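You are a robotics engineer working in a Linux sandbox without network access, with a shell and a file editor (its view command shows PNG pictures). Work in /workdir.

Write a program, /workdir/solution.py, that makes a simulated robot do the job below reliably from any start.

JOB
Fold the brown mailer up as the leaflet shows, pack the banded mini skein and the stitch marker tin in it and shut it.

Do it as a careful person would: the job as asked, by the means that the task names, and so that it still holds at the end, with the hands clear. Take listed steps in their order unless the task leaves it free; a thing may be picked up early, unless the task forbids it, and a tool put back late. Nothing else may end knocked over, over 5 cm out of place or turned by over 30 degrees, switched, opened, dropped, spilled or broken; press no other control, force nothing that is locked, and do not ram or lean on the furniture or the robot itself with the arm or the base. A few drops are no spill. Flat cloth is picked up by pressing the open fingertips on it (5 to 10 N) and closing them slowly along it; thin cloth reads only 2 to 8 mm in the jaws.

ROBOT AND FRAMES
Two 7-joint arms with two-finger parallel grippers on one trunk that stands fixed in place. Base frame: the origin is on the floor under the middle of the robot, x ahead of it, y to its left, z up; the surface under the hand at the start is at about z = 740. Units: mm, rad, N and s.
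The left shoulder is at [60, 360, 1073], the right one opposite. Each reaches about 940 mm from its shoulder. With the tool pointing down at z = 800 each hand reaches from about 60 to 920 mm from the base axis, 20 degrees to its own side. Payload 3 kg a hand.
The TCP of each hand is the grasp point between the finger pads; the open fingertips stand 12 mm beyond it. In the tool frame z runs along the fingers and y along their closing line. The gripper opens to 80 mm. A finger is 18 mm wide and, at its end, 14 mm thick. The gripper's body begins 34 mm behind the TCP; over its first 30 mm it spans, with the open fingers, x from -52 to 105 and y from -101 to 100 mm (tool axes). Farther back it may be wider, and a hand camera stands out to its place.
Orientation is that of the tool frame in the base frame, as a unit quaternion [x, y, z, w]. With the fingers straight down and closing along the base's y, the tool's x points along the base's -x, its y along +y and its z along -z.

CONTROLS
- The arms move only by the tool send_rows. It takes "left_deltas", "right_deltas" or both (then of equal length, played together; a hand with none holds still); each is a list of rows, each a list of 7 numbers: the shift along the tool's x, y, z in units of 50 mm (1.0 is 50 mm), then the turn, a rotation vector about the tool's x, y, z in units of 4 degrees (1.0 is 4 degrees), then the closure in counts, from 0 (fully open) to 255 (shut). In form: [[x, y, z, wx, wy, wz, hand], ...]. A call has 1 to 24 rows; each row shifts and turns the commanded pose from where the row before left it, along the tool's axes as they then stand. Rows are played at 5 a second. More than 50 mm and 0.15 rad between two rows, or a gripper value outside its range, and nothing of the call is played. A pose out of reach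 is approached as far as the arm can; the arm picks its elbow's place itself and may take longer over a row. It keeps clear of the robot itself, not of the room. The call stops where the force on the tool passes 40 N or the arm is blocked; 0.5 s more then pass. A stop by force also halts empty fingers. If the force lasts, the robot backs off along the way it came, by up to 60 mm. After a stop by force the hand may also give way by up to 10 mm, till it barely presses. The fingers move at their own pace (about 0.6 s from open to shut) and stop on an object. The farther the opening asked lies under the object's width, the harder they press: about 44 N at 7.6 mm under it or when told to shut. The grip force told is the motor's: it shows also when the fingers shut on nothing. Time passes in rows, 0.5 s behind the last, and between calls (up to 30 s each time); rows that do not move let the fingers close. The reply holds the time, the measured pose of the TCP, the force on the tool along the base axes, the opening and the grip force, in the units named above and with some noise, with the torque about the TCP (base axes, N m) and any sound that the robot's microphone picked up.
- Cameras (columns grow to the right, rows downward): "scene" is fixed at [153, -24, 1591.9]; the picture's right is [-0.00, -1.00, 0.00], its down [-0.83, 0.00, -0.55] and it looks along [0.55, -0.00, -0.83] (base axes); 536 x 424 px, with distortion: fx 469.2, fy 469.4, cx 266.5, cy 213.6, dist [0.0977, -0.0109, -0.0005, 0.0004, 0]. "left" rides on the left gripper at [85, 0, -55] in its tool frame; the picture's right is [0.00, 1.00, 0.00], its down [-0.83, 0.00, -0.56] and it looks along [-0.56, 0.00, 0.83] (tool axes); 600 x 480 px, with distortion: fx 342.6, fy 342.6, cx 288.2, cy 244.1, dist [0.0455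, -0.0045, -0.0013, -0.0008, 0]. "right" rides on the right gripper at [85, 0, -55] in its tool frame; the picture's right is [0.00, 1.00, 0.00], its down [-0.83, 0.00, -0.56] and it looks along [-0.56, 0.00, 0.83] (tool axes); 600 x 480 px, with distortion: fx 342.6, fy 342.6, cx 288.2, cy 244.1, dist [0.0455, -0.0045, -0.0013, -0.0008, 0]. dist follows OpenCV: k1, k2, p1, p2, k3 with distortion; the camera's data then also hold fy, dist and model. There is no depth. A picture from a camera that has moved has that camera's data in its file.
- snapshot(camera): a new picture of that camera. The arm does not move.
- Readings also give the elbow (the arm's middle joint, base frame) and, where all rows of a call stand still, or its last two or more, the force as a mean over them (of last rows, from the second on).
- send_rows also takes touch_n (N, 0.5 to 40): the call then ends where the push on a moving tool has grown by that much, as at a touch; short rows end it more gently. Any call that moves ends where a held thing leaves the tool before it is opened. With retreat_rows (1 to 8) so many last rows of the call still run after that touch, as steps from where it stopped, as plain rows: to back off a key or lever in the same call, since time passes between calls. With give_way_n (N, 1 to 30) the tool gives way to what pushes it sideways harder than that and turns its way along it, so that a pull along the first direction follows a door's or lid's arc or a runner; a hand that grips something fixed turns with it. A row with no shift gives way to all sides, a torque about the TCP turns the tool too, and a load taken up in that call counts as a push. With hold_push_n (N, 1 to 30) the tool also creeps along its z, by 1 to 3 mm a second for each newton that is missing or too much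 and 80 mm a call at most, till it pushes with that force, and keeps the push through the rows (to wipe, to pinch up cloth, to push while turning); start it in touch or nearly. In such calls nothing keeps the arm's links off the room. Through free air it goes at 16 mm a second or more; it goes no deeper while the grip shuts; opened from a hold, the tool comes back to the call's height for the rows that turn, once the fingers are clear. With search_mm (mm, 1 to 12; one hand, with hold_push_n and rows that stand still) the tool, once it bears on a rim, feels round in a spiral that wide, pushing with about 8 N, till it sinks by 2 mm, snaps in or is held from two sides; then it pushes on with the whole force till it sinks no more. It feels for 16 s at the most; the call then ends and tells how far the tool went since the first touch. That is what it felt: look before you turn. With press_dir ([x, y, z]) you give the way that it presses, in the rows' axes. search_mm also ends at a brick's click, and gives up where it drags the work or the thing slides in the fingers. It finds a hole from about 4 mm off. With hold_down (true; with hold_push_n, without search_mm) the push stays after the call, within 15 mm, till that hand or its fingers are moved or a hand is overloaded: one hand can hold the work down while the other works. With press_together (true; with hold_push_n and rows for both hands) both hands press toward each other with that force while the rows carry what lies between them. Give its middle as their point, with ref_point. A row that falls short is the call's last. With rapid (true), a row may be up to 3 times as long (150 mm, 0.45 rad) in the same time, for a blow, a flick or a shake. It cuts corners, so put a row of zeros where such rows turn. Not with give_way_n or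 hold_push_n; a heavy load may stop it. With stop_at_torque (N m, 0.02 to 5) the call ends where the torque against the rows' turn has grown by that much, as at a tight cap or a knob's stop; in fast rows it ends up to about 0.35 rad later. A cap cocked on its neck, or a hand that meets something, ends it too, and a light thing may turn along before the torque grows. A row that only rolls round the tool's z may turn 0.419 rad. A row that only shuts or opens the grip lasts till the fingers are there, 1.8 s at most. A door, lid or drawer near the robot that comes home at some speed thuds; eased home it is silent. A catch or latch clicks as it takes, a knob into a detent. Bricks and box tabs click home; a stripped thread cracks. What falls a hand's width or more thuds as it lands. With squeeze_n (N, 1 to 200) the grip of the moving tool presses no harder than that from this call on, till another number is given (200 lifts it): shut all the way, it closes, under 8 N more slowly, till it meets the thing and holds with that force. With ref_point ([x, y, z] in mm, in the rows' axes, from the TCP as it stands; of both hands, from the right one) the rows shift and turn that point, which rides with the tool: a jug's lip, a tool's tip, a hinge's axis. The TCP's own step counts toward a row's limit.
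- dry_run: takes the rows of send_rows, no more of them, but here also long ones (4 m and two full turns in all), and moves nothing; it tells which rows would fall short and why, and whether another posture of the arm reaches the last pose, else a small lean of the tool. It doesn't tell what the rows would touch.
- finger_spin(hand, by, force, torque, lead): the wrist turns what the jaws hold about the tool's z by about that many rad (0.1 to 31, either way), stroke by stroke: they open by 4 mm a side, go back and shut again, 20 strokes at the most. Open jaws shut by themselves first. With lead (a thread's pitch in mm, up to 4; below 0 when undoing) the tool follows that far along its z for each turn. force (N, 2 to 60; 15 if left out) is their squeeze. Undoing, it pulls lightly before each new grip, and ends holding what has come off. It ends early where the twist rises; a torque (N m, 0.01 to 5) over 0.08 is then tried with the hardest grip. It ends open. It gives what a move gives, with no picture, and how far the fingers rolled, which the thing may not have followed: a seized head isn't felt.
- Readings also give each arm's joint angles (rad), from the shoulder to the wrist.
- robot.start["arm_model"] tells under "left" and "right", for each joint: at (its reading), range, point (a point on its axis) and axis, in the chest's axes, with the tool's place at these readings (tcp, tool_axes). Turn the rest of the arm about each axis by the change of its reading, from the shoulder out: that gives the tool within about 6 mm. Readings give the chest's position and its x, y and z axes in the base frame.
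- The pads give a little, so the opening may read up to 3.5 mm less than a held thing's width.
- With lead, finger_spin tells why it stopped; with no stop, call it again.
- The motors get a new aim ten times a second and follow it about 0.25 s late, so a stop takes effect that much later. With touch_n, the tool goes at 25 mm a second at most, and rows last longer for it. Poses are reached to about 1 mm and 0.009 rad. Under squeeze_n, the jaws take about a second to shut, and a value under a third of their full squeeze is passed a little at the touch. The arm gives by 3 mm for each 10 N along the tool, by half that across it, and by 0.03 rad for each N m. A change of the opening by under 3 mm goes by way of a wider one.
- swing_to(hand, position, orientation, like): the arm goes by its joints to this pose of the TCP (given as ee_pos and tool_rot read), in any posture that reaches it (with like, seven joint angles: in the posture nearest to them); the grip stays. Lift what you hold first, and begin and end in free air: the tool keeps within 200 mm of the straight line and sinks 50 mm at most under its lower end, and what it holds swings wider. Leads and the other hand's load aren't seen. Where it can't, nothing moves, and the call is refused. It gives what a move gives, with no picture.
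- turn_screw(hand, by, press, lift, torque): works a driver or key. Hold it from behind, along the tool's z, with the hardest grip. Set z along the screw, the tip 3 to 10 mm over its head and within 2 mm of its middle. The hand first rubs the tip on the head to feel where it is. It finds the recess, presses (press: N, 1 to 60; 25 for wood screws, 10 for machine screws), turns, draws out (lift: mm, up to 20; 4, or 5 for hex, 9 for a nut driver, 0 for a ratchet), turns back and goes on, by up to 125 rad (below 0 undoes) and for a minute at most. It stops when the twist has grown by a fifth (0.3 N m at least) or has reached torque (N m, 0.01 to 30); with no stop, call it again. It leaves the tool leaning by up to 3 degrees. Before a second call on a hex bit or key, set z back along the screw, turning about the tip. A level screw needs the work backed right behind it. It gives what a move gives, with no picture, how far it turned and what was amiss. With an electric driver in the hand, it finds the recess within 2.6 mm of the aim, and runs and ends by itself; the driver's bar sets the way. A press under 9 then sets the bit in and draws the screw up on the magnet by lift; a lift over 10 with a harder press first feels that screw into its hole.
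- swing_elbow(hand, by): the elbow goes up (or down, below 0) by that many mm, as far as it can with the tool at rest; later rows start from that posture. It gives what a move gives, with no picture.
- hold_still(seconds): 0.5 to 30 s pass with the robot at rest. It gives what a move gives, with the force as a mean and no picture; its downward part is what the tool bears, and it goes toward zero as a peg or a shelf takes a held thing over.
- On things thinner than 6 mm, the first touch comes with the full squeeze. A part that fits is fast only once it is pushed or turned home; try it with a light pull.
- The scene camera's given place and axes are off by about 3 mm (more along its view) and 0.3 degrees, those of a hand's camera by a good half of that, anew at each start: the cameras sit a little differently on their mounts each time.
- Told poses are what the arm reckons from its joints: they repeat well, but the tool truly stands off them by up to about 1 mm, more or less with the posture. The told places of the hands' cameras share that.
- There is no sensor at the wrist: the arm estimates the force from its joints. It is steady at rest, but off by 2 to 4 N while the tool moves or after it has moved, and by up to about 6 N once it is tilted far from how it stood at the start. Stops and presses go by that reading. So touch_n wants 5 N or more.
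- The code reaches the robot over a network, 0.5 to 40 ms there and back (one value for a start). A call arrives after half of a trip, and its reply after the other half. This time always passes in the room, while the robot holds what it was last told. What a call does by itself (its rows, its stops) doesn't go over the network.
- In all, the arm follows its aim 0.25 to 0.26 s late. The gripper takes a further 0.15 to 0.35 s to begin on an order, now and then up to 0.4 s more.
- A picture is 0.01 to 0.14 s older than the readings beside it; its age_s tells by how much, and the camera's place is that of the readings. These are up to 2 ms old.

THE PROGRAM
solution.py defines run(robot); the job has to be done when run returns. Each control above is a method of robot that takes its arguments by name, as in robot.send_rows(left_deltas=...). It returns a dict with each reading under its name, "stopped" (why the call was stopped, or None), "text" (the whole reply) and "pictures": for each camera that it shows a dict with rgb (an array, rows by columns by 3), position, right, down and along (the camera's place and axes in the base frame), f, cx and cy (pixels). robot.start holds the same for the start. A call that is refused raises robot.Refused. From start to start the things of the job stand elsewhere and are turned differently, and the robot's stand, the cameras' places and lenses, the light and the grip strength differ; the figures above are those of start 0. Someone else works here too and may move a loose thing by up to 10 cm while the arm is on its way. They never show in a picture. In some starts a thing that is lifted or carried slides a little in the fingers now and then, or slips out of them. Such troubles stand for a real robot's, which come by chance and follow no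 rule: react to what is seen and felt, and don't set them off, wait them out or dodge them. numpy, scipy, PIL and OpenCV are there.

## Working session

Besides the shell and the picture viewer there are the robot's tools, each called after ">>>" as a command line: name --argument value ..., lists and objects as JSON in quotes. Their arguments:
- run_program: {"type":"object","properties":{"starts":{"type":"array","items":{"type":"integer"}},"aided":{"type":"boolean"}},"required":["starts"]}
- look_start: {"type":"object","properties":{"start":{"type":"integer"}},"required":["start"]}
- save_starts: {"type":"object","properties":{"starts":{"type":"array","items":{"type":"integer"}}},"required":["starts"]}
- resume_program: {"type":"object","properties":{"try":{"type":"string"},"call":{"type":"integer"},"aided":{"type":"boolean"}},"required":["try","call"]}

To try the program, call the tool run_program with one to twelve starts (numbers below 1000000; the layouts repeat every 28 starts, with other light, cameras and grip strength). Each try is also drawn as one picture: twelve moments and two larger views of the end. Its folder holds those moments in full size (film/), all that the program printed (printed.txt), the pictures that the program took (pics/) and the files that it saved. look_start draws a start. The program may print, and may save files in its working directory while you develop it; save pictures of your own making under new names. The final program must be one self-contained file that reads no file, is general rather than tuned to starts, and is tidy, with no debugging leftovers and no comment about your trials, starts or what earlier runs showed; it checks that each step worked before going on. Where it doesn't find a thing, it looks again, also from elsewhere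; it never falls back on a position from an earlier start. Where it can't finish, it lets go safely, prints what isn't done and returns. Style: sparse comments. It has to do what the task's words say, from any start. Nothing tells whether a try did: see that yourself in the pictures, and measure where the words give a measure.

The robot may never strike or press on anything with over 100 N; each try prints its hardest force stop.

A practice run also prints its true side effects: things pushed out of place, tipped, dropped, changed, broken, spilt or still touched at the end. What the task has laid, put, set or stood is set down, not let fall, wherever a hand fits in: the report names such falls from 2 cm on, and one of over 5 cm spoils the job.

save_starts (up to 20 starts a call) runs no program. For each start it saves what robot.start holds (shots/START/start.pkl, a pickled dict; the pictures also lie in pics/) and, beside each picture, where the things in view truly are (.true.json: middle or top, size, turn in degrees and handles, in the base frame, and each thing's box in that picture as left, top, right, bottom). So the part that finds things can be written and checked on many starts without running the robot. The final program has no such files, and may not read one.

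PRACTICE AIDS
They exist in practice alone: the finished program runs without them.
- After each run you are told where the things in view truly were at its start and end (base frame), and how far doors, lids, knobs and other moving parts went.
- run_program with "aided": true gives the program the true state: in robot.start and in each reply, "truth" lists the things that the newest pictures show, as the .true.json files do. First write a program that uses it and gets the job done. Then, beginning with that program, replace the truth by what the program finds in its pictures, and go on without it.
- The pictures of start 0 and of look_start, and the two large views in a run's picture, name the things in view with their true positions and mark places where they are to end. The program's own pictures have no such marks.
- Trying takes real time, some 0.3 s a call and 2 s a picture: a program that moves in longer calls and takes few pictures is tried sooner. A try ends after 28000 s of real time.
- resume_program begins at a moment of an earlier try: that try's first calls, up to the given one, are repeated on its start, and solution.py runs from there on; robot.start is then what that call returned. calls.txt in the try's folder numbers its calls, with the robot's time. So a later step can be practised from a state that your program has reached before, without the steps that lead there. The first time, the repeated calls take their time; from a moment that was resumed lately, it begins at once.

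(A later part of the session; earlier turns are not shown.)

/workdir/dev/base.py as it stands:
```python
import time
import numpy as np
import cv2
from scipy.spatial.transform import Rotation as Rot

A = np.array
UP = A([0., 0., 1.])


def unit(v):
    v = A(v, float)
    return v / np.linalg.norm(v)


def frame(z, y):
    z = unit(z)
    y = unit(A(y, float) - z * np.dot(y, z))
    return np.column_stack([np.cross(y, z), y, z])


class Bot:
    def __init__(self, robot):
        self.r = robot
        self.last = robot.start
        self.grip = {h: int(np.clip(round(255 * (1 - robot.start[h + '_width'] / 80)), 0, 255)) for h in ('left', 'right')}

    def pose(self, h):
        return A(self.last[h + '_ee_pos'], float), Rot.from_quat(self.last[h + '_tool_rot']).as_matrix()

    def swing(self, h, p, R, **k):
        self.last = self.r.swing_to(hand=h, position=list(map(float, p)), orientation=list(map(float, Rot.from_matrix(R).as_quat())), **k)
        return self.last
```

```bash
cd /workdir; ls -R runs/003_start0; cat runs/003_start0/calls.txt; grep -n dict_keys runs/003_start0/printed.txt | head -1; python3 -c "
from PIL import Image
import glob
fs=sorted(glob.glob('runs/003_start0/pics/*right.png'))[-3:]
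print(fs)
im=Image.new('RGB',(2400,1920))
for i,f in enumerate(fs): im.paste(Image.open(f).rotate(180).resize((1200,960),Image.LANCZOS),(1200*(i%2),960*(i//2)))
im.save('pics/leaf.png')"
```

```text
runs/003_start0:
calls.txt
film
film.png
pics
printed.txt
solution.py

runs/003_start0/film:
00_0s.png
01_0s.png
02_0s.png
03_5s.png
04_5s.png
05_5s.png
06_5s.png
07_5s.png
08_5s.png
09_8s.png
10_8s.png
11_8s.png

runs/003_start0/pics:
000_left.json
000_left.png
000_right.json
000_right.png
000_scene.json
000_scene.png
005_right.json
005_right.png
008_right.json
008_right.png
010_right.json
010_right.png
1 0.9 s send_rows
2 2.9 s swing_to
3 5.4 s swing_to
4 5.5 s snapshot
5 6.8 s swing_to
6 6.8 s snapshot
7 8.0 s swing_to
8 8.0 s snapshot
17:dict_keys(['stopped', 'text', 'time', 'left_ee_pos', 'left_tool_rot', 'left_wrist_force', 'left_mean force', 'left_moment', 'left_width', 'left_gripper_force', 'left_joint angles', 'left_elbow', 'right_ee_pos', 'right_tool_rot', 'right_wrist_force', 'right_mean force', 'right_moment', 'right_width', 'right_gripper_force', 'right_joint angles', 'right_elbow', "left joints allow a turn about the tool's z of", 'chest position', 'chest axes', 'truth', 'pictures']) time: 0.9
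['runs/003_start0/pics/005_right.png', 'runs/003_start0/pics/008_right.png', 'runs/003_start0/pics/010_right.png']
```

View /workdir/pics/leaf.png

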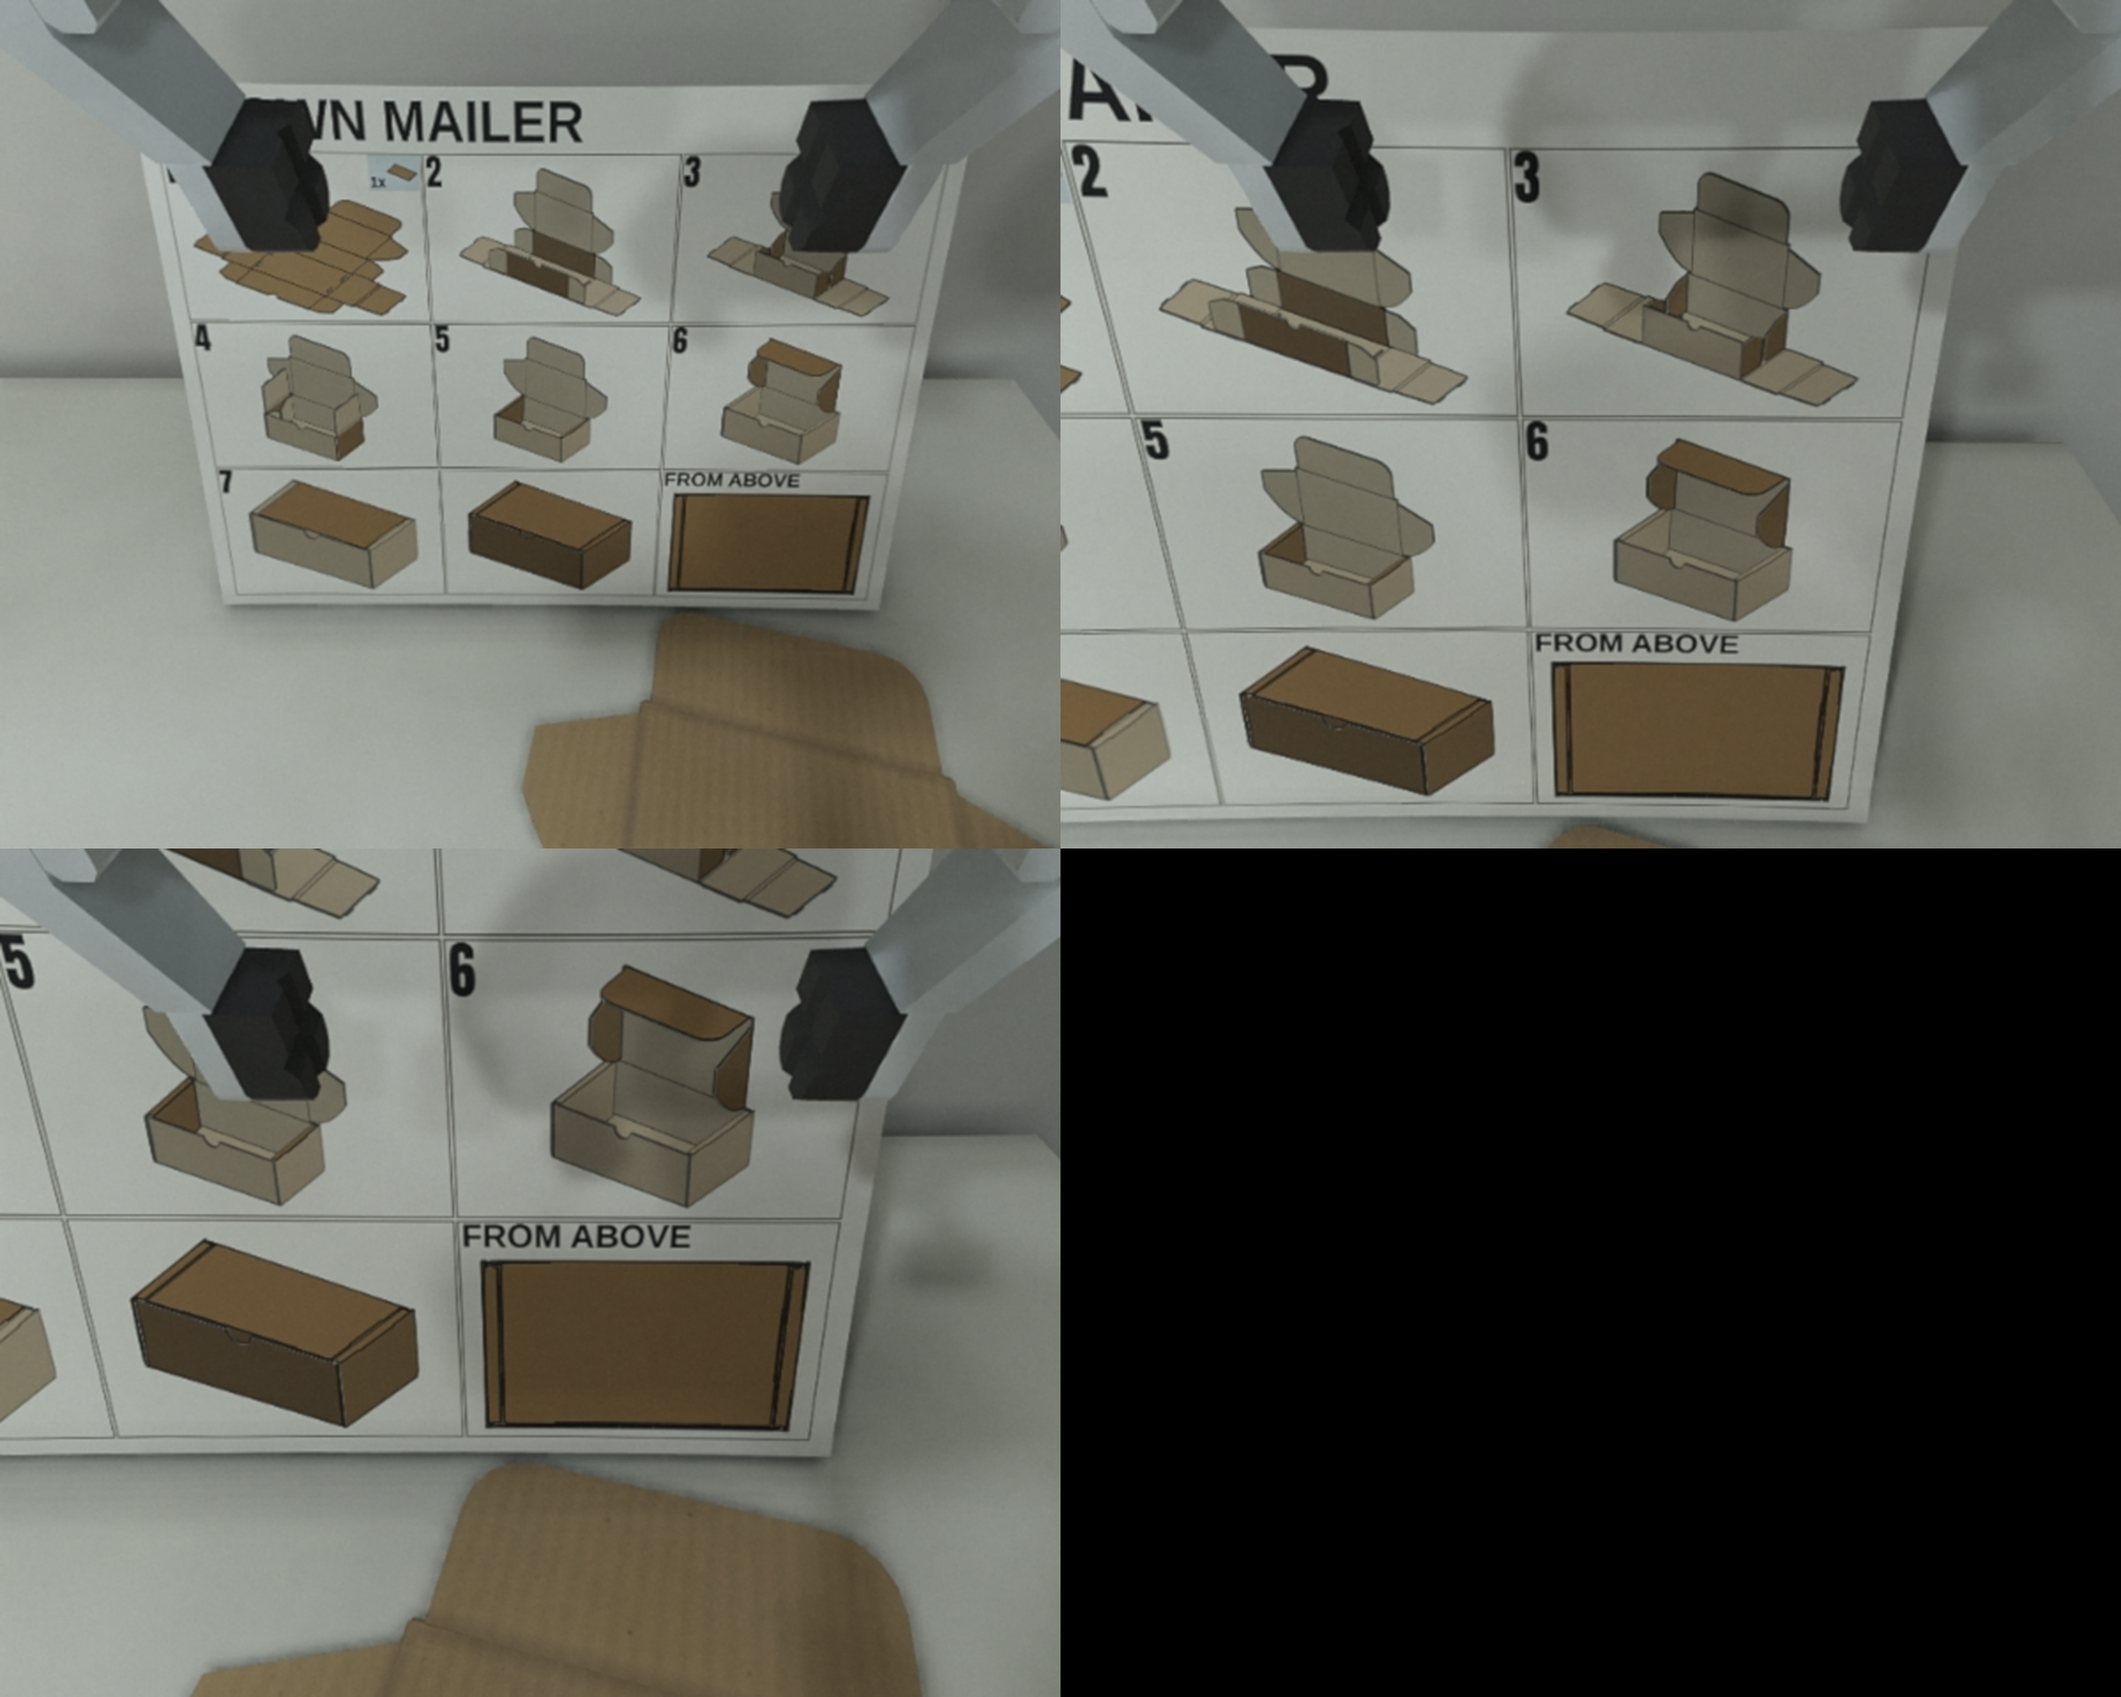

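```bash
cd /workdir; cat > dev/geo.py <<'E'
import json,glob,numpy as np,collections
D=collections.defaultdict(list)
for i in range(28):
    T={}
    for f in glob.glob(f'shots/{i}/pics/*.true.json'):
        for t in json.load(open(f))['things']: T[t['name']]=t
    m=T['brown mailer'];c=np.array(m['centre']);a=np.radians(m['yaw'])
    R=np.array([[np.cos(a),np.sin(a),0],[-np.sin(a),np.cos(a),0],[0,0,1]])
    for n,t in T.items():
        if 'pivot' in t: D[n].append(np.r_[(R@(t['pivot']-c))[:2],(R@(t['centre']-c))[:2]])
for n in sorted(D): print(n,len(D[n]),np.mean(D[n],0).round(1))
E
python3 dev/geo.py
cat > dev/e1.py <<'E'

def look_from(b, h, cam, target, right):
    along = unit(A(target, float) - cam)
    right = unit(A(right, float) - along * np.dot(right, along))
    down = np.cross(along, right)
    C = np.column_stack([right, down, along])
    Ct = np.column_stack([[0, 1, 0], unit([-.827, 0, -.562]), unit([-.562, 0, .827])])
    R = C @ Ct.T
    p = cam - R @ A([85, 0, -55.])
    try:
        r = b.swing(h, p, R)
    except b.r.Refused as e:
        print('refused', e); return
    b.r.snapshot(camera=h)

def run(robot):
    b = Bot(robot)
    b.swing('right', [400, -500, 1100], b.pose('right')[1])
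    a = np.radians(-148); ex = A([np.cos(a), np.sin(a), 0]); ey = np.cross(UP, ex); c = A([579, -9, 743.])
    for x, y, d in [(0, 60, 420), (-150, -20, 220), (150, -20, 220), (0, -40, 220), (-70, 170, 220), (70, 170, 220)]:
        t = c + ex * x + ey * y + A([40,0,0])
        look_from(b, 'left', t + UP * d, t, [0, 1, 0])
    # look at the right hand
    P = A([500, -60, 1000.])
    b.swing('left', [450, 400, 1100], frame([0,0,-1],[0,1,0]))
    b.swing('right', P, frame([0,0,-1],[0,1,0]))
    look_from(b, 'left', P + A([0, 300, 60]), P + A([0,0,60]), [1, 0, 0])
    b.swing('right', P, frame([0,0,-1],[1,0,0]))
    robot.snapshot(camera='left')
    b.swing('right', P, frame([0,0,-1],[-1,0,0]))
    robot.snapshot(camera='left')
    b.swing('right', P, frame([0,0,-1],[0,1,0]))
    look_from(b, 'left', P + A([0, 240, 20]), P + A([0,0,20]), [1, 0, 0])
    b.swing('right', P, frame([0,0,-1],[-1,0,0]))
    look_from(b, 'left', P + A([0, 170, 0]), P + A([0,0,0]), [1, 0, 0])
    robot.send_rows(right_deltas=[[0,0,0,0,0,0,255]]*3)
    robot.snapshot(camera='left')
    robot.snapshot(camera='right')
E
cat dev/base.py dev/e1.py > solution.py
```

```text
brown mailer back wall 26 [-0.1 53.9 -0.1 87.7]
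brown mailer front wall 15 [  0.1 -54.1   0.2 -87.1]
brown mailer left back ear 15 [ -90.2   88.  -114.2   85.9]
brown mailer left front ear 20 [ -89.7  -88.4 -113.7  -86.3]
brown mailer left inner wall 18 [-167.1   -0.2 -200.    -0.3]
brown mailer left lid wing 18 [ -82.4  171.7 -107.2  173. ]
brown mailer left outer wall 21 [-9.32e+01 -2.00e-01 -1.27e+02 -1.00e-01]
brown mailer left wall top 20 [-160.3   -0.3 -163.8   -0.2]
brown mailer lid 21 [ -0.4 120.9  -0.4 173.3]
brown mailer right back ear 24 [ 89.9  88.3 113.8  86.1]
brown mailer right front ear 14 [ 90.1 -88.  113.9 -85.9]
brown mailer right inner wall 23 [1.671e+02 2.000e-01 2.001e+02 2.000e-01]
brown mailer right lid wing 24 [ 81.8 171.8 106.6 173.4]
brown mailer right outer wall 20 [ 93.3   0.2 127.    0.2]
brown mailer right wall top 23 [160.4   0.2 163.8   0.2]
brown mailer tuck flap 18 [ -0.7 225.5  -0.5 255.6]
```

>>> run_program --starts '[0]' --aided true

```text
start 0: the program ran to its end; ended at 35 s after 26 calls; force stops 0; side effects: none; picture: runs/004_start0/film.png
truly, at the start (base frame, mm): brown mailer middle [579.0, -9.0, 741.0], turned -148.0 degrees; banded mini skein middle [851.0, 205.0, 752.0], turned 93.0 degrees; brown mailer inside top [581.0, -12.0, 743.0], turned -148.0 degrees; stitch marker tin middle [481.0, -245.0, 749.0], turned -168.0 degrees; brown mailer left front ear middle [629.0, 125.0, 741.0], turned to -0.0 degrees (shut 90.0, open 0.0); brown mailer right lid wing middle [581.0, -212.0, 741.0], turned to 0.0 degrees (shut 90.0, open 0.0); brown mailer left inner wall middle [748.0, 98.0, 741.0], turned to 0.0 degrees (shut 90.0, open 0.0); brown mailer left wall top middle [718.0, 79.0, 741.0], turned to 0.0 degrees (shut 90.0, open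 0.0); brown mailer tuck flap middle [715.0, -225.0, 741.0], turned to -0.0 degrees (shut 90.0, open 0.0); brown mailer lid middle [671.0, -155.0, 741.0], turned to -0.0 degrees (shut 90.0, open 0.0); brown mailer left outer wall middle [686.0, 59.0, 741.0], turned to -0.0 degrees (shut 90.0, open 0.0); brown mailer right back ear middle [528.0, -142.0, 741.0], turned to 0.0 degrees (shut 90.0, open 0.0); brown mailer front wall middle [532.0, 65.0, 741.0], turned to 0.0 degrees (shut 90.0, open 0.0); brown mailer back wall middle [626.0, -83.0, 741.0], turned to -0.0 degrees (shut 90.0, open 0.0); mailer leaflet middle [915.0, -227.0, 873.0], turned -135.0 degrees; brown mailer left lid wing middle [762.0, -98.0, 741.0], turned to 0.0 degrees (shut 90.0, open 0.0)
truly, at the end (base frame, mm): brown mailer middle [579.0, -9.0, 741.0], turned -148.0 degrees; banded mini skein middle [851.0, 205.0, 752.0], turned 93.0 degrees; brown mailer inside top [581.0, -12.0, 743.0], turned -148.0 degrees; stitch marker tin middle [481.0, -245.0, 749.0], turned -168.0 degrees; brown mailer right outer wall middle [471.0, -76.0, 741.0], turned to -0.0 degrees (shut 90.0, open 0.0); brown mailer right wall top middle [440.0, -96.0, 741.0], turned to 0.0 degrees (shut 90.0, open 0.0); brown mailer right back ear middle [528.0, -142.0, 741.0], turned to 0.0 degrees (shut 90.0, open 0.0); brown mailer right front ear middle [437.0, 4.0, 741.0], turned to -0.0 degrees (shut 90.0, open 0.0); brown mailer right inner wall middle [410.0, -115.0, 741.0], turned to 0.0 degrees (shut 90.0, open 0.0); brown mailer back wall middle [626.0, -83.0, 741.0], turned to -0.0 degrees (shut 90.0, open 0.0); brown mailer front wall middle [532.0, 65.0, 741.0], turned to 0.0 degrees (shut 90.0, open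 0.0); brown mailer lid middle [671.0, -155.0, 741.0], turned to -0.0 degrees (shut 90.0, open 0.0); brown mailer left outer wall middle [686.0, 59.0, 741.0], turned to -0.0 degrees (shut 90.0, open 0.0); brown mailer left front ear middle [629.0, 125.0, 741.0], turned to -0.0 degrees (shut 90.0, open 0.0); brown mailer left back ear middle [721.0, -21.0, 741.0], turned to 0.0 degrees (shut 90.0, open 0.0); brown mailer left wall top middle [718.0, 79.0, 741.0], turned to 0.0 degrees (shut 90.0, open 0.0)
truly, parts that move: brown mailer left front ear turns from 90 (shut) to 0 (open) degrees: -0 at the start, -0 to -0 on the way, -0 at the end; brown mailer right lid wing turns from 90 (shut) to 0 (open) degrees: 0 at the start, 0 to 0 on the way, 0 at the end; brown mailer left inner wall turns from 90 (shut) to 0 (open) degrees: 0 at the start, 0 to 0 on the way, 0 at the end; brown mailer left wall top turns from 90 (shut) to 0 (open) degrees: 0 at the start, 0 to 0 on the way, 0 at the end; brown mailer tuck flap turns from 90 (shut) to 0 (open) degrees: -0 at the start, -0 to -0 on the way, -0 at the end; brown mailer lid turns from 90 (shut) to 0 (open) degrees: -0 at the start, -0 to -0 on the way, -0 at the end; brown mailer left outer wall turns from 90 (shut) to 0 (open) degrees: -0 at the start, -0 to -0 on the way, -0 at the end; brown mailer right back ear turns from 90 (shut) to 0 (open) degrees: 0 at the start, 0 to 0 on the way, 0 at the end
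refused it found no way there; nothing moved
refused it found no way there; nothing moved
refused it found no way there; nothing moved
refused it found no way there; nothing moved
```

```bash
cd /workdir; cat > dev/mont.py <<'E'
import sys,glob
from PIL import Image,ImageDraw
out=sys.argv[1]; n=int(sys.argv[2]); fs=sys.argv[3:]
ims=[Image.open(f).convert('RGB') for f in fs]
w=max(i.width for i in ims);h=max(i.height for i in ims)
im=Image.new('RGB',(w*n,h*((len(ims)+n-1)//n)))
for k,i in enumerate(ims):
    ImageDraw.Draw(i).text((3,3),fs[k].split('/')[-1],fill=(255,255,0))
    im.paste(i,(w*(k%n),h*(k//n)))
im.save(out)
E
python3 dev/mont.py pics/a.png 3 $(ls runs/004_start0/pics/*.png | grep -v /000)
```

```text
(no output)
```

View /workdir/pics/a.png

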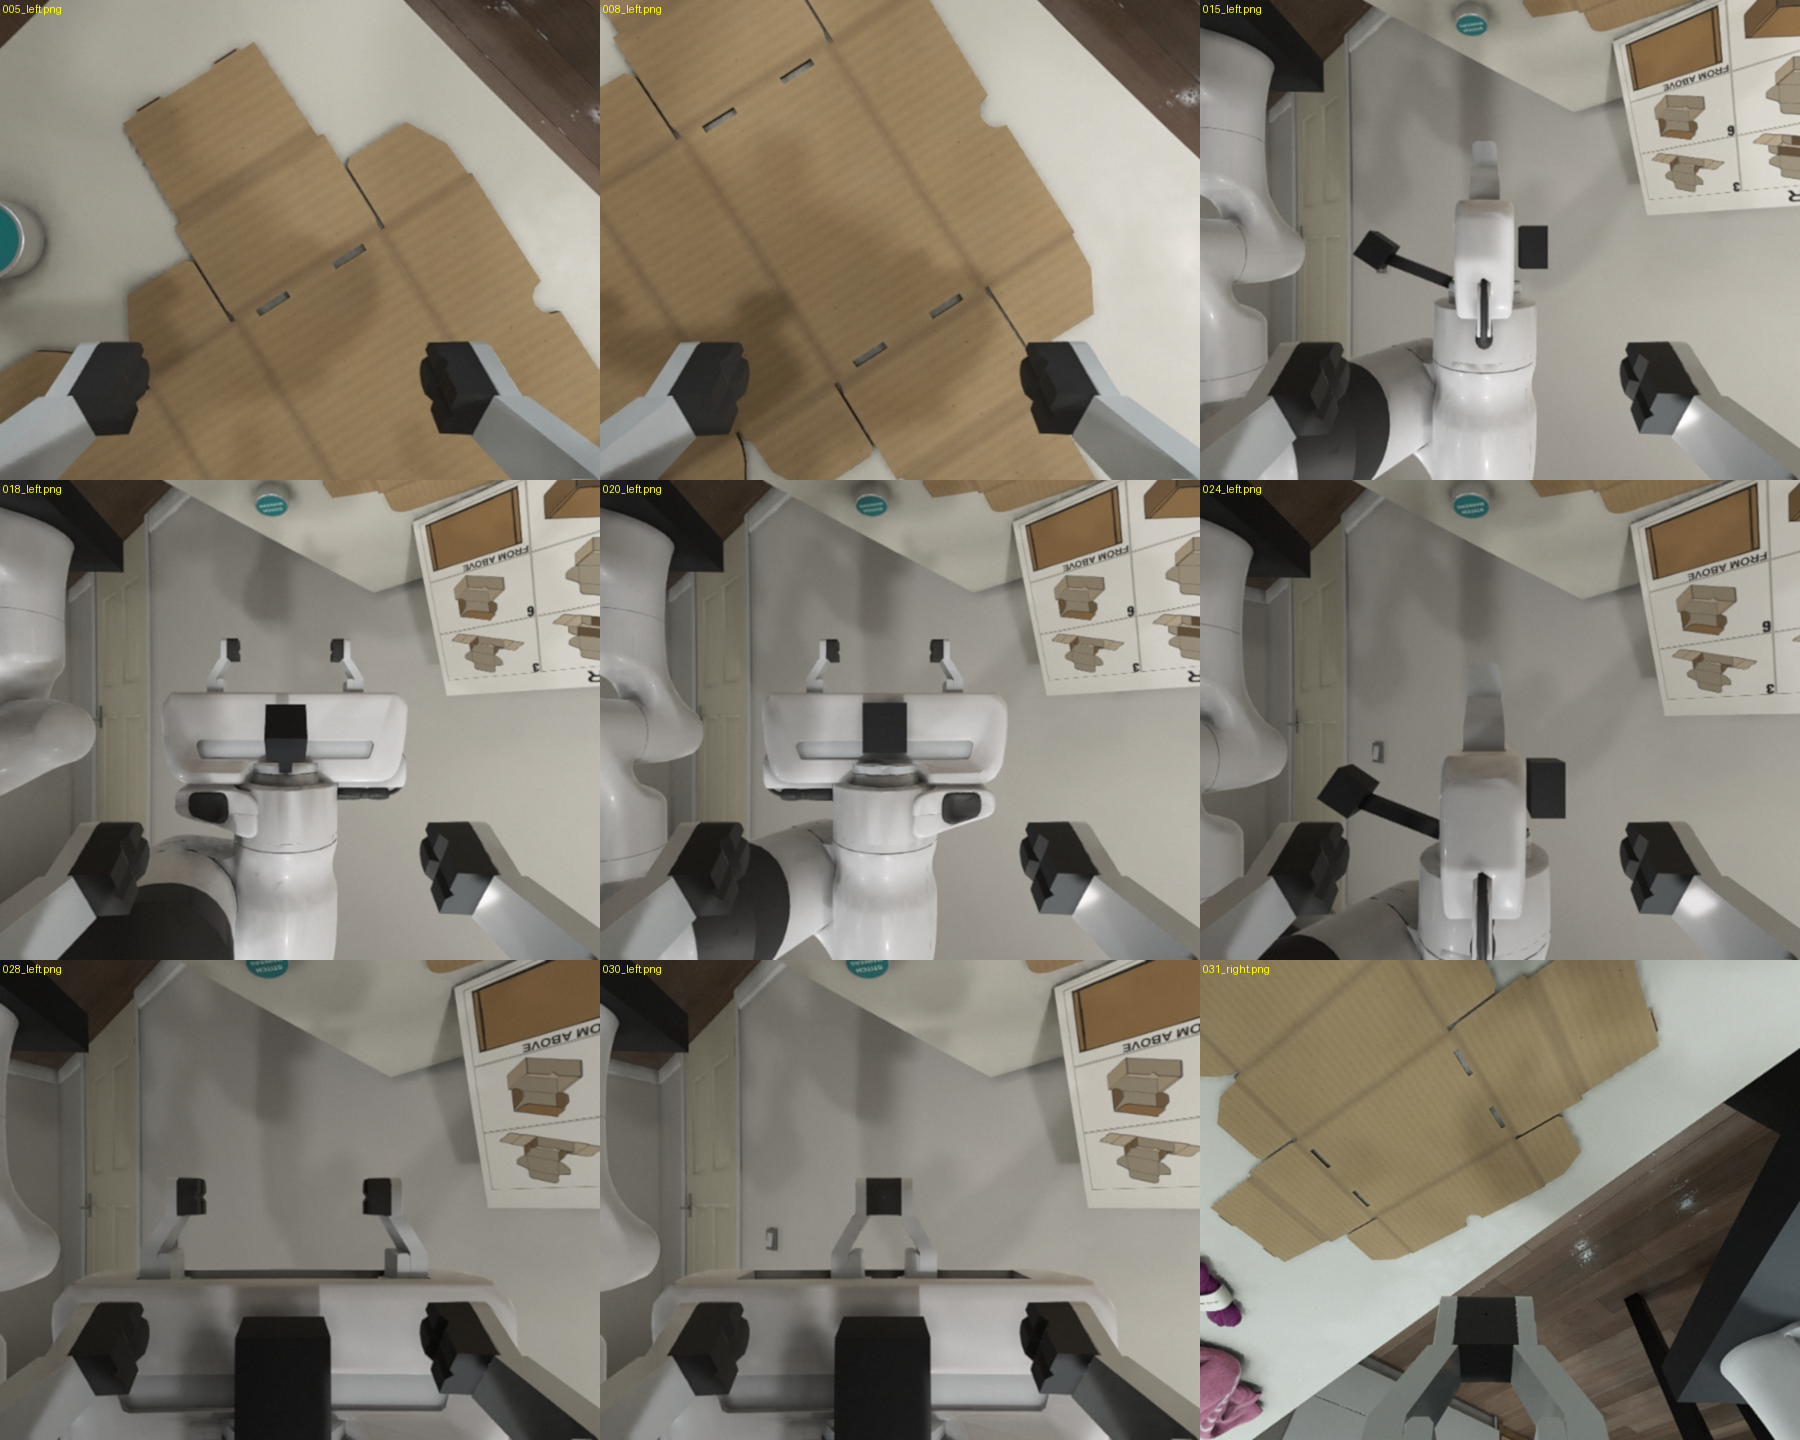

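```bash
cd /workdir; cat > dev/vis0.py <<'E'
import json,numpy as np,cv2
def load(f):
    c=json.load(open(f.replace('.png','.json')))
    c={k:(np.array(v) if isinstance(v,list) else v) for k,v in c.items()}
    c['rgb']=cv2.imread(f)[:,:,::-1].copy(); return c
def project(c,P):
    d=np.asarray(P,float)-c['position']
    z=d@c['along'];x=d@c['right']/z;y=d@c['down']/z
    k1,k2,p1,p2,k3=c['dist'];r=x*x+y*y;g=1+k1*r+k2*r*r+k3*r**3
    return np.stack([c['f']*(x*g+2*p1*x*y+p2*(r+2*x*x))+c['cx'],c['fy']*(y*g+p1*(r+2*y*y)+2*p2*x*y)+c['cy']],-1)
E
cat > t1.py <<'E'
import sys;sys.path.insert(0,'dev')
from vis0 import *
import glob
def ortho(f,c0,yaw,S=3):
    c=load(f);a=np.radians(yaw);ex=np.array([np.cos(a),np.sin(a),0]);ey=np.array([-ex[1],ex[0],0])
    X,Y=np.meshgrid(np.arange(-20,250,1/S),np.arange(300,-135,-1/S))
    P=np.array([*c0,743.])+X[...,None]*ex+Y[...,None]*ey
    uv=project(c,P).astype(np.float32)
    im=cv2.remap(c['rgb'],uv[...,0],uv[...,1],cv2.INTER_CUBIC)
    o=im.copy()
    for x in range(-20,250,20):
        cv2.line(o,((x+20)*S,0),((x+20)*S,2000),(0,0,255),1);cv2.putText(im,str(x),((x+20)*S,12),0,.45,(255,0,0));cv2.putText(o,str(x),((x+20)*S,12),0,.45,(255,0,0))
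    for y in range(-120,300,20):
        cv2.line(o,(0,(300-y)*S),(2000,(300-y)*S),(0,0,255),1);cv2.putText(im,str(y),(0,(300-y)*S),0,.45,(255,0,0));cv2.putText(o,str(y),(0,(300-y)*S),0,.45,(255,0,0))
    return cv2.addWeighted(im,.75,o,.25,0)
cv2.imwrite('pics/a.png',np.hstack([ortho('runs/004_start0/pics/005_left.png',(579,-9),-148),ortho('shots/0/pics/000_right.png',(579,-9),-148)])[:,:,::-1])
E
python3 t1.py
```

```text
(no output)
```

View /workdir/pics/a.png

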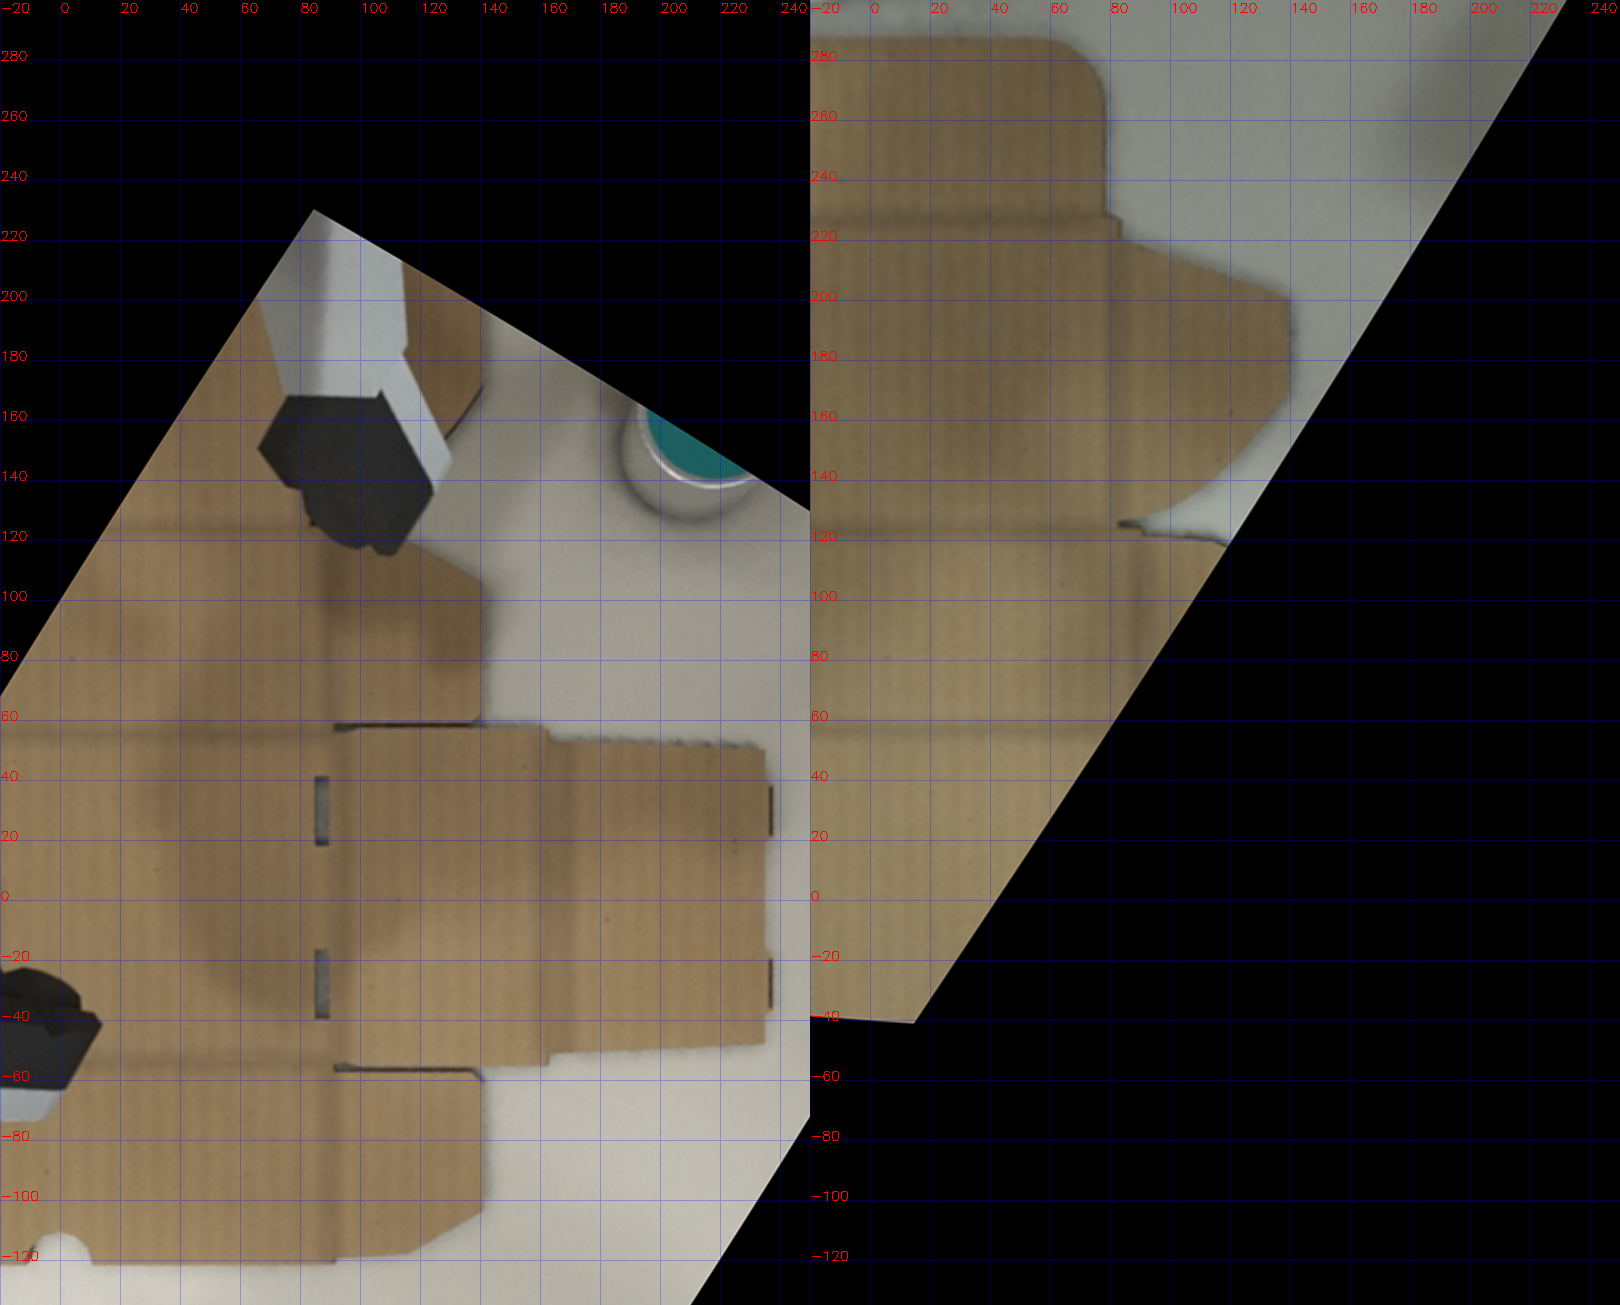

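```bash
cd /workdir; cat > dev/base.py <<'E'
import time
import numpy as np
import cv2
from scipy.spatial.transform import Rotation as Rot

A = np.array
UP = A([0., 0., 1.])
HANDS = ('left', 'right')
TIP = 12.0


def unit(v):
    v = A(v, float)
    return v / np.linalg.norm(v)


def frame(z, y):
    z = unit(z)
    y = unit(A(y, float) - z * np.dot(y, z))
    return np.column_stack([np.cross(y, z), y, z])


def rot(axis, deg):
    if isinstance(axis, str):
        axis = np.eye(3)['xyz'.index(axis)]
    return Rot.from_rotvec(unit(axis) * np.radians(deg)).as_matrix()


def sin(d):
    return np.sin(np.radians(d))


def cos(d):
    return np.cos(np.radians(d))


def down(heading):
    """Fingers down, the camera side of the hand toward that heading."""
    return rot('z', heading) @ np.diag([1., -1., -1.])


class Bot:
    def __init__(self, robot):
        self.r = robot
        self.last = robot.start
        self.gap = {h: float(robot.start[h + '_width']) for h in HANDS}
        self.aim = {h: self.pose(h) for h in HANDS}

    def pose(self, h):
        return A(self.last[h + '_ee_pos'], float), Rot.from_quat(self.last[h + '_tool_rot']).as_matrix()

    def force(self, h):
        return A(self.last.get(h + '_mean force', self.last[h + '_wrist_force']), float)

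    def swing(self, h, p, R, **k):
        self.last = self.r.swing_to(hand=h, position=list(map(float, p)), orientation=list(map(float, Rot.from_matrix(R).as_quat())), **k)
        self.aim[h] = self.pose(h)
        return self.last

    def go(self, paths, step=30., turn=8., **opts):
        """paths: hand -> list of (p, R, gap), of equal length."""
        hands = list(paths)
        cur = {h: (*self.aim[h], self.gap[h]) for h in hands}
        seq = {h: [] for h in hands}
        for i in range(len(paths[hands[0]])):
            n = 1
            for h in hands:
                p, R, g = paths[h][i]
                ang = np.degrees(Rot.from_matrix(cur[h][1].T @ R).magnitude())
                n = max(n, int(np.ceil(max(np.linalg.norm(p - cur[h][0]) / step, ang / turn) - 1e-6)))
            for h in hands:
                p, R, g = paths[h][i]
                p0, R0, g0 = cur[h]
                g = g0 if g is None else g
                w = Rot.from_matrix(R0.T @ R).as_rotvec()
                for k in range(1, n + 1):
                    seq[h].append((p0 + (p - p0) * k / n, R0 @ Rot.from_rotvec(w * k / n).as_matrix(), g))
                cur[h] = (p, R, g)
        for i in range(0, len(seq[hands[0]]), 24):
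            args = {}
            for h in hands:
                p0, R0 = self.aim[h]
                rows = []
                for p, R, g in seq[h][i:i + 24]:
                    w = np.degrees(Rot.from_matrix(R0.T @ R).as_rotvec()) / 4
                    rows.append([*map(float, R0.T @ (p - p0) / 50), *map(float, w), int(np.clip(round(255 * (1 - g / 80)), 0, 255))])
                    p0, R0 = p, R
                args[h + '_deltas'] = rows
                self.aim[h] = (p0, R0)
                self.gap[h] = g
            self.last = self.r.send_rows(**args, **opts)
            if self.last['stopped'] or 'hold_push_n' in opts:
                for h in hands:
                    self.aim[h] = self.pose(h)
            if self.last['stopped']:
                break
        return self.last['stopped']


class Place:
    def __init__(self, xy, yaw, z=740.):
        self.o = A([xy[0], xy[1], z], float)
        self.yaw = yaw
        self.R = rot('z', yaw)

    def at(self, p, R, gap=None, ref=(0, 0, TIP)):
        return self.o + self.R @ (A(p, float) - R @ A(ref, float)), self.R @ R, gap

    def local(self, P):
        return (A(P, float) - self.o) @ self.R
E
cat > dev/dbg.py <<'E'

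np.set_printoptions(precision=1, suppress=True, linewidth=200)
SHORT = {'front wall': 'F', 'back wall': 'B', 'lid': 'lid', 'tuck flap': 'tuck', 'left front ear': 'lfe', 'left back ear': 'lbe', 'right front ear': 'rfe', 'right back ear': 'rbe', 'left outer wall': 'lo', 'left wall top': 'lt', 'left inner wall': 'li', 'right outer wall': 'ro', 'right wall top': 'rt', 'right inner wall': 'ri', 'left lid wing': 'lw', 'right lid wing': 'rw'}

def truth(r):
    return {t['name']: t for t in r.get('truth', [])}

def angles(r):
    T = truth(r)
    s = ' '.join('%s=%d' % (v, T['brown mailer ' + k]['now']) for k, v in SHORT.items() if 'brown mailer ' + k in T and abs(T['brown mailer ' + k]['now']) > 0.5)
    m = T.get('brown mailer')
    return s + (' | box %s yaw %s tilt %s' % (A(m['centre']).astype(int), m['yaw'], m['tilt']) if m else '')

def true_place(r):
    m = truth(r)['brown mailer']
    return Place(m['centre'], m['yaw'])

def rep(b, M, tag, h=None, pic=None):
    r = b.last
    for c in (pic.split() if pic else []):
        r = b.r.snapshot(camera=c)
    s = ''
    for k in ([h] if h else HANDS):
        p, R = b.pose(k)
        s += ' %s tip %s err %s F %s w %.1f' % (k[0], M.local(p + R[:, 2] * TIP), (p - b.aim[k][0]) @ M.R, b.force(k) @ M.R, b.last[k + '_width'])
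    print('%.0f' % b.last['time'], tag, s, '|', angles(r), b.last['stopped'] or '')
E
cat > dev/e1.py <<'E'

def run(robot):
    b = Bot(robot)
    M = true_place(robot.start)
    RR = rot('y', 25) @ down(0)
    RL = rot('x', 4) @ down(180)
    b.swing('right', *M.at([50, 25, 100], RR)[:2])
    b.go({'right': [M.at([50, 25, 12], RR, 0)]})
    b.go({'right': [M.at([50, 25, 0], RR, 0)]}, step=2, touch_n=6)
    rep(b, M, 'touch', 'right')
    b.go({'right': [(*b.aim['right'], 0)] * 5}, hold_push_n=15, hold_down=True)
    print(b.last['text'])
    rep(b, M, 'hold', 'right')
    # left: tool y = +y of the mailer; the outer finger is at -y
    ref = (0, -40, TIP)
    b.swing('left', *M.at([-55, -130, 100], RL, ref=ref)[:2])
    b.go({'left': [M.at([-55, -130, 10], RL, 80, ref)]})
    rep(b, M, 'above')
    b.go({'left': [M.at([-55, -130, -4], RL, 80, ref)]}, step=1.5, touch_n=6)
    rep(b, M, 'touch')
    p, R = b.pose('left'); z = M.local(p + R @ ref)[2] + .7
    print('z', z)
    b.go({'left': [M.at([-55, -130, z], RL, 80, ref)]*2})
    rep(b, M, 'up')
    b.go({'left': [M.at([-55, -116, z], RL, 80, ref)]}, step=1, touch_n=6)
    rep(b, M, 'edge', pic='left')
    p, R = b.pose('left'); y = M.local(p + R @ ref)[1]
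    print('y', y)
    L = -54 - y - .5
    for a0 in range(0, 90, 15):
        b.go({'left': [M.at([-55, -54 - L * cos(a), z + L * sin(a) - a * .08], RL, 80, ref) for a in np.arange(a0 + 3, a0 + 16, 3)]})
        rep(b, M, 'a%d' % (a0 + 15), 'left')
        rep(b, M, 'a%d' % (a0 + 15), 'left', pic='left')
E
cat dev/base.py dev/dbg.py dev/e1.py > solution.py
```

```text
(no output)
```

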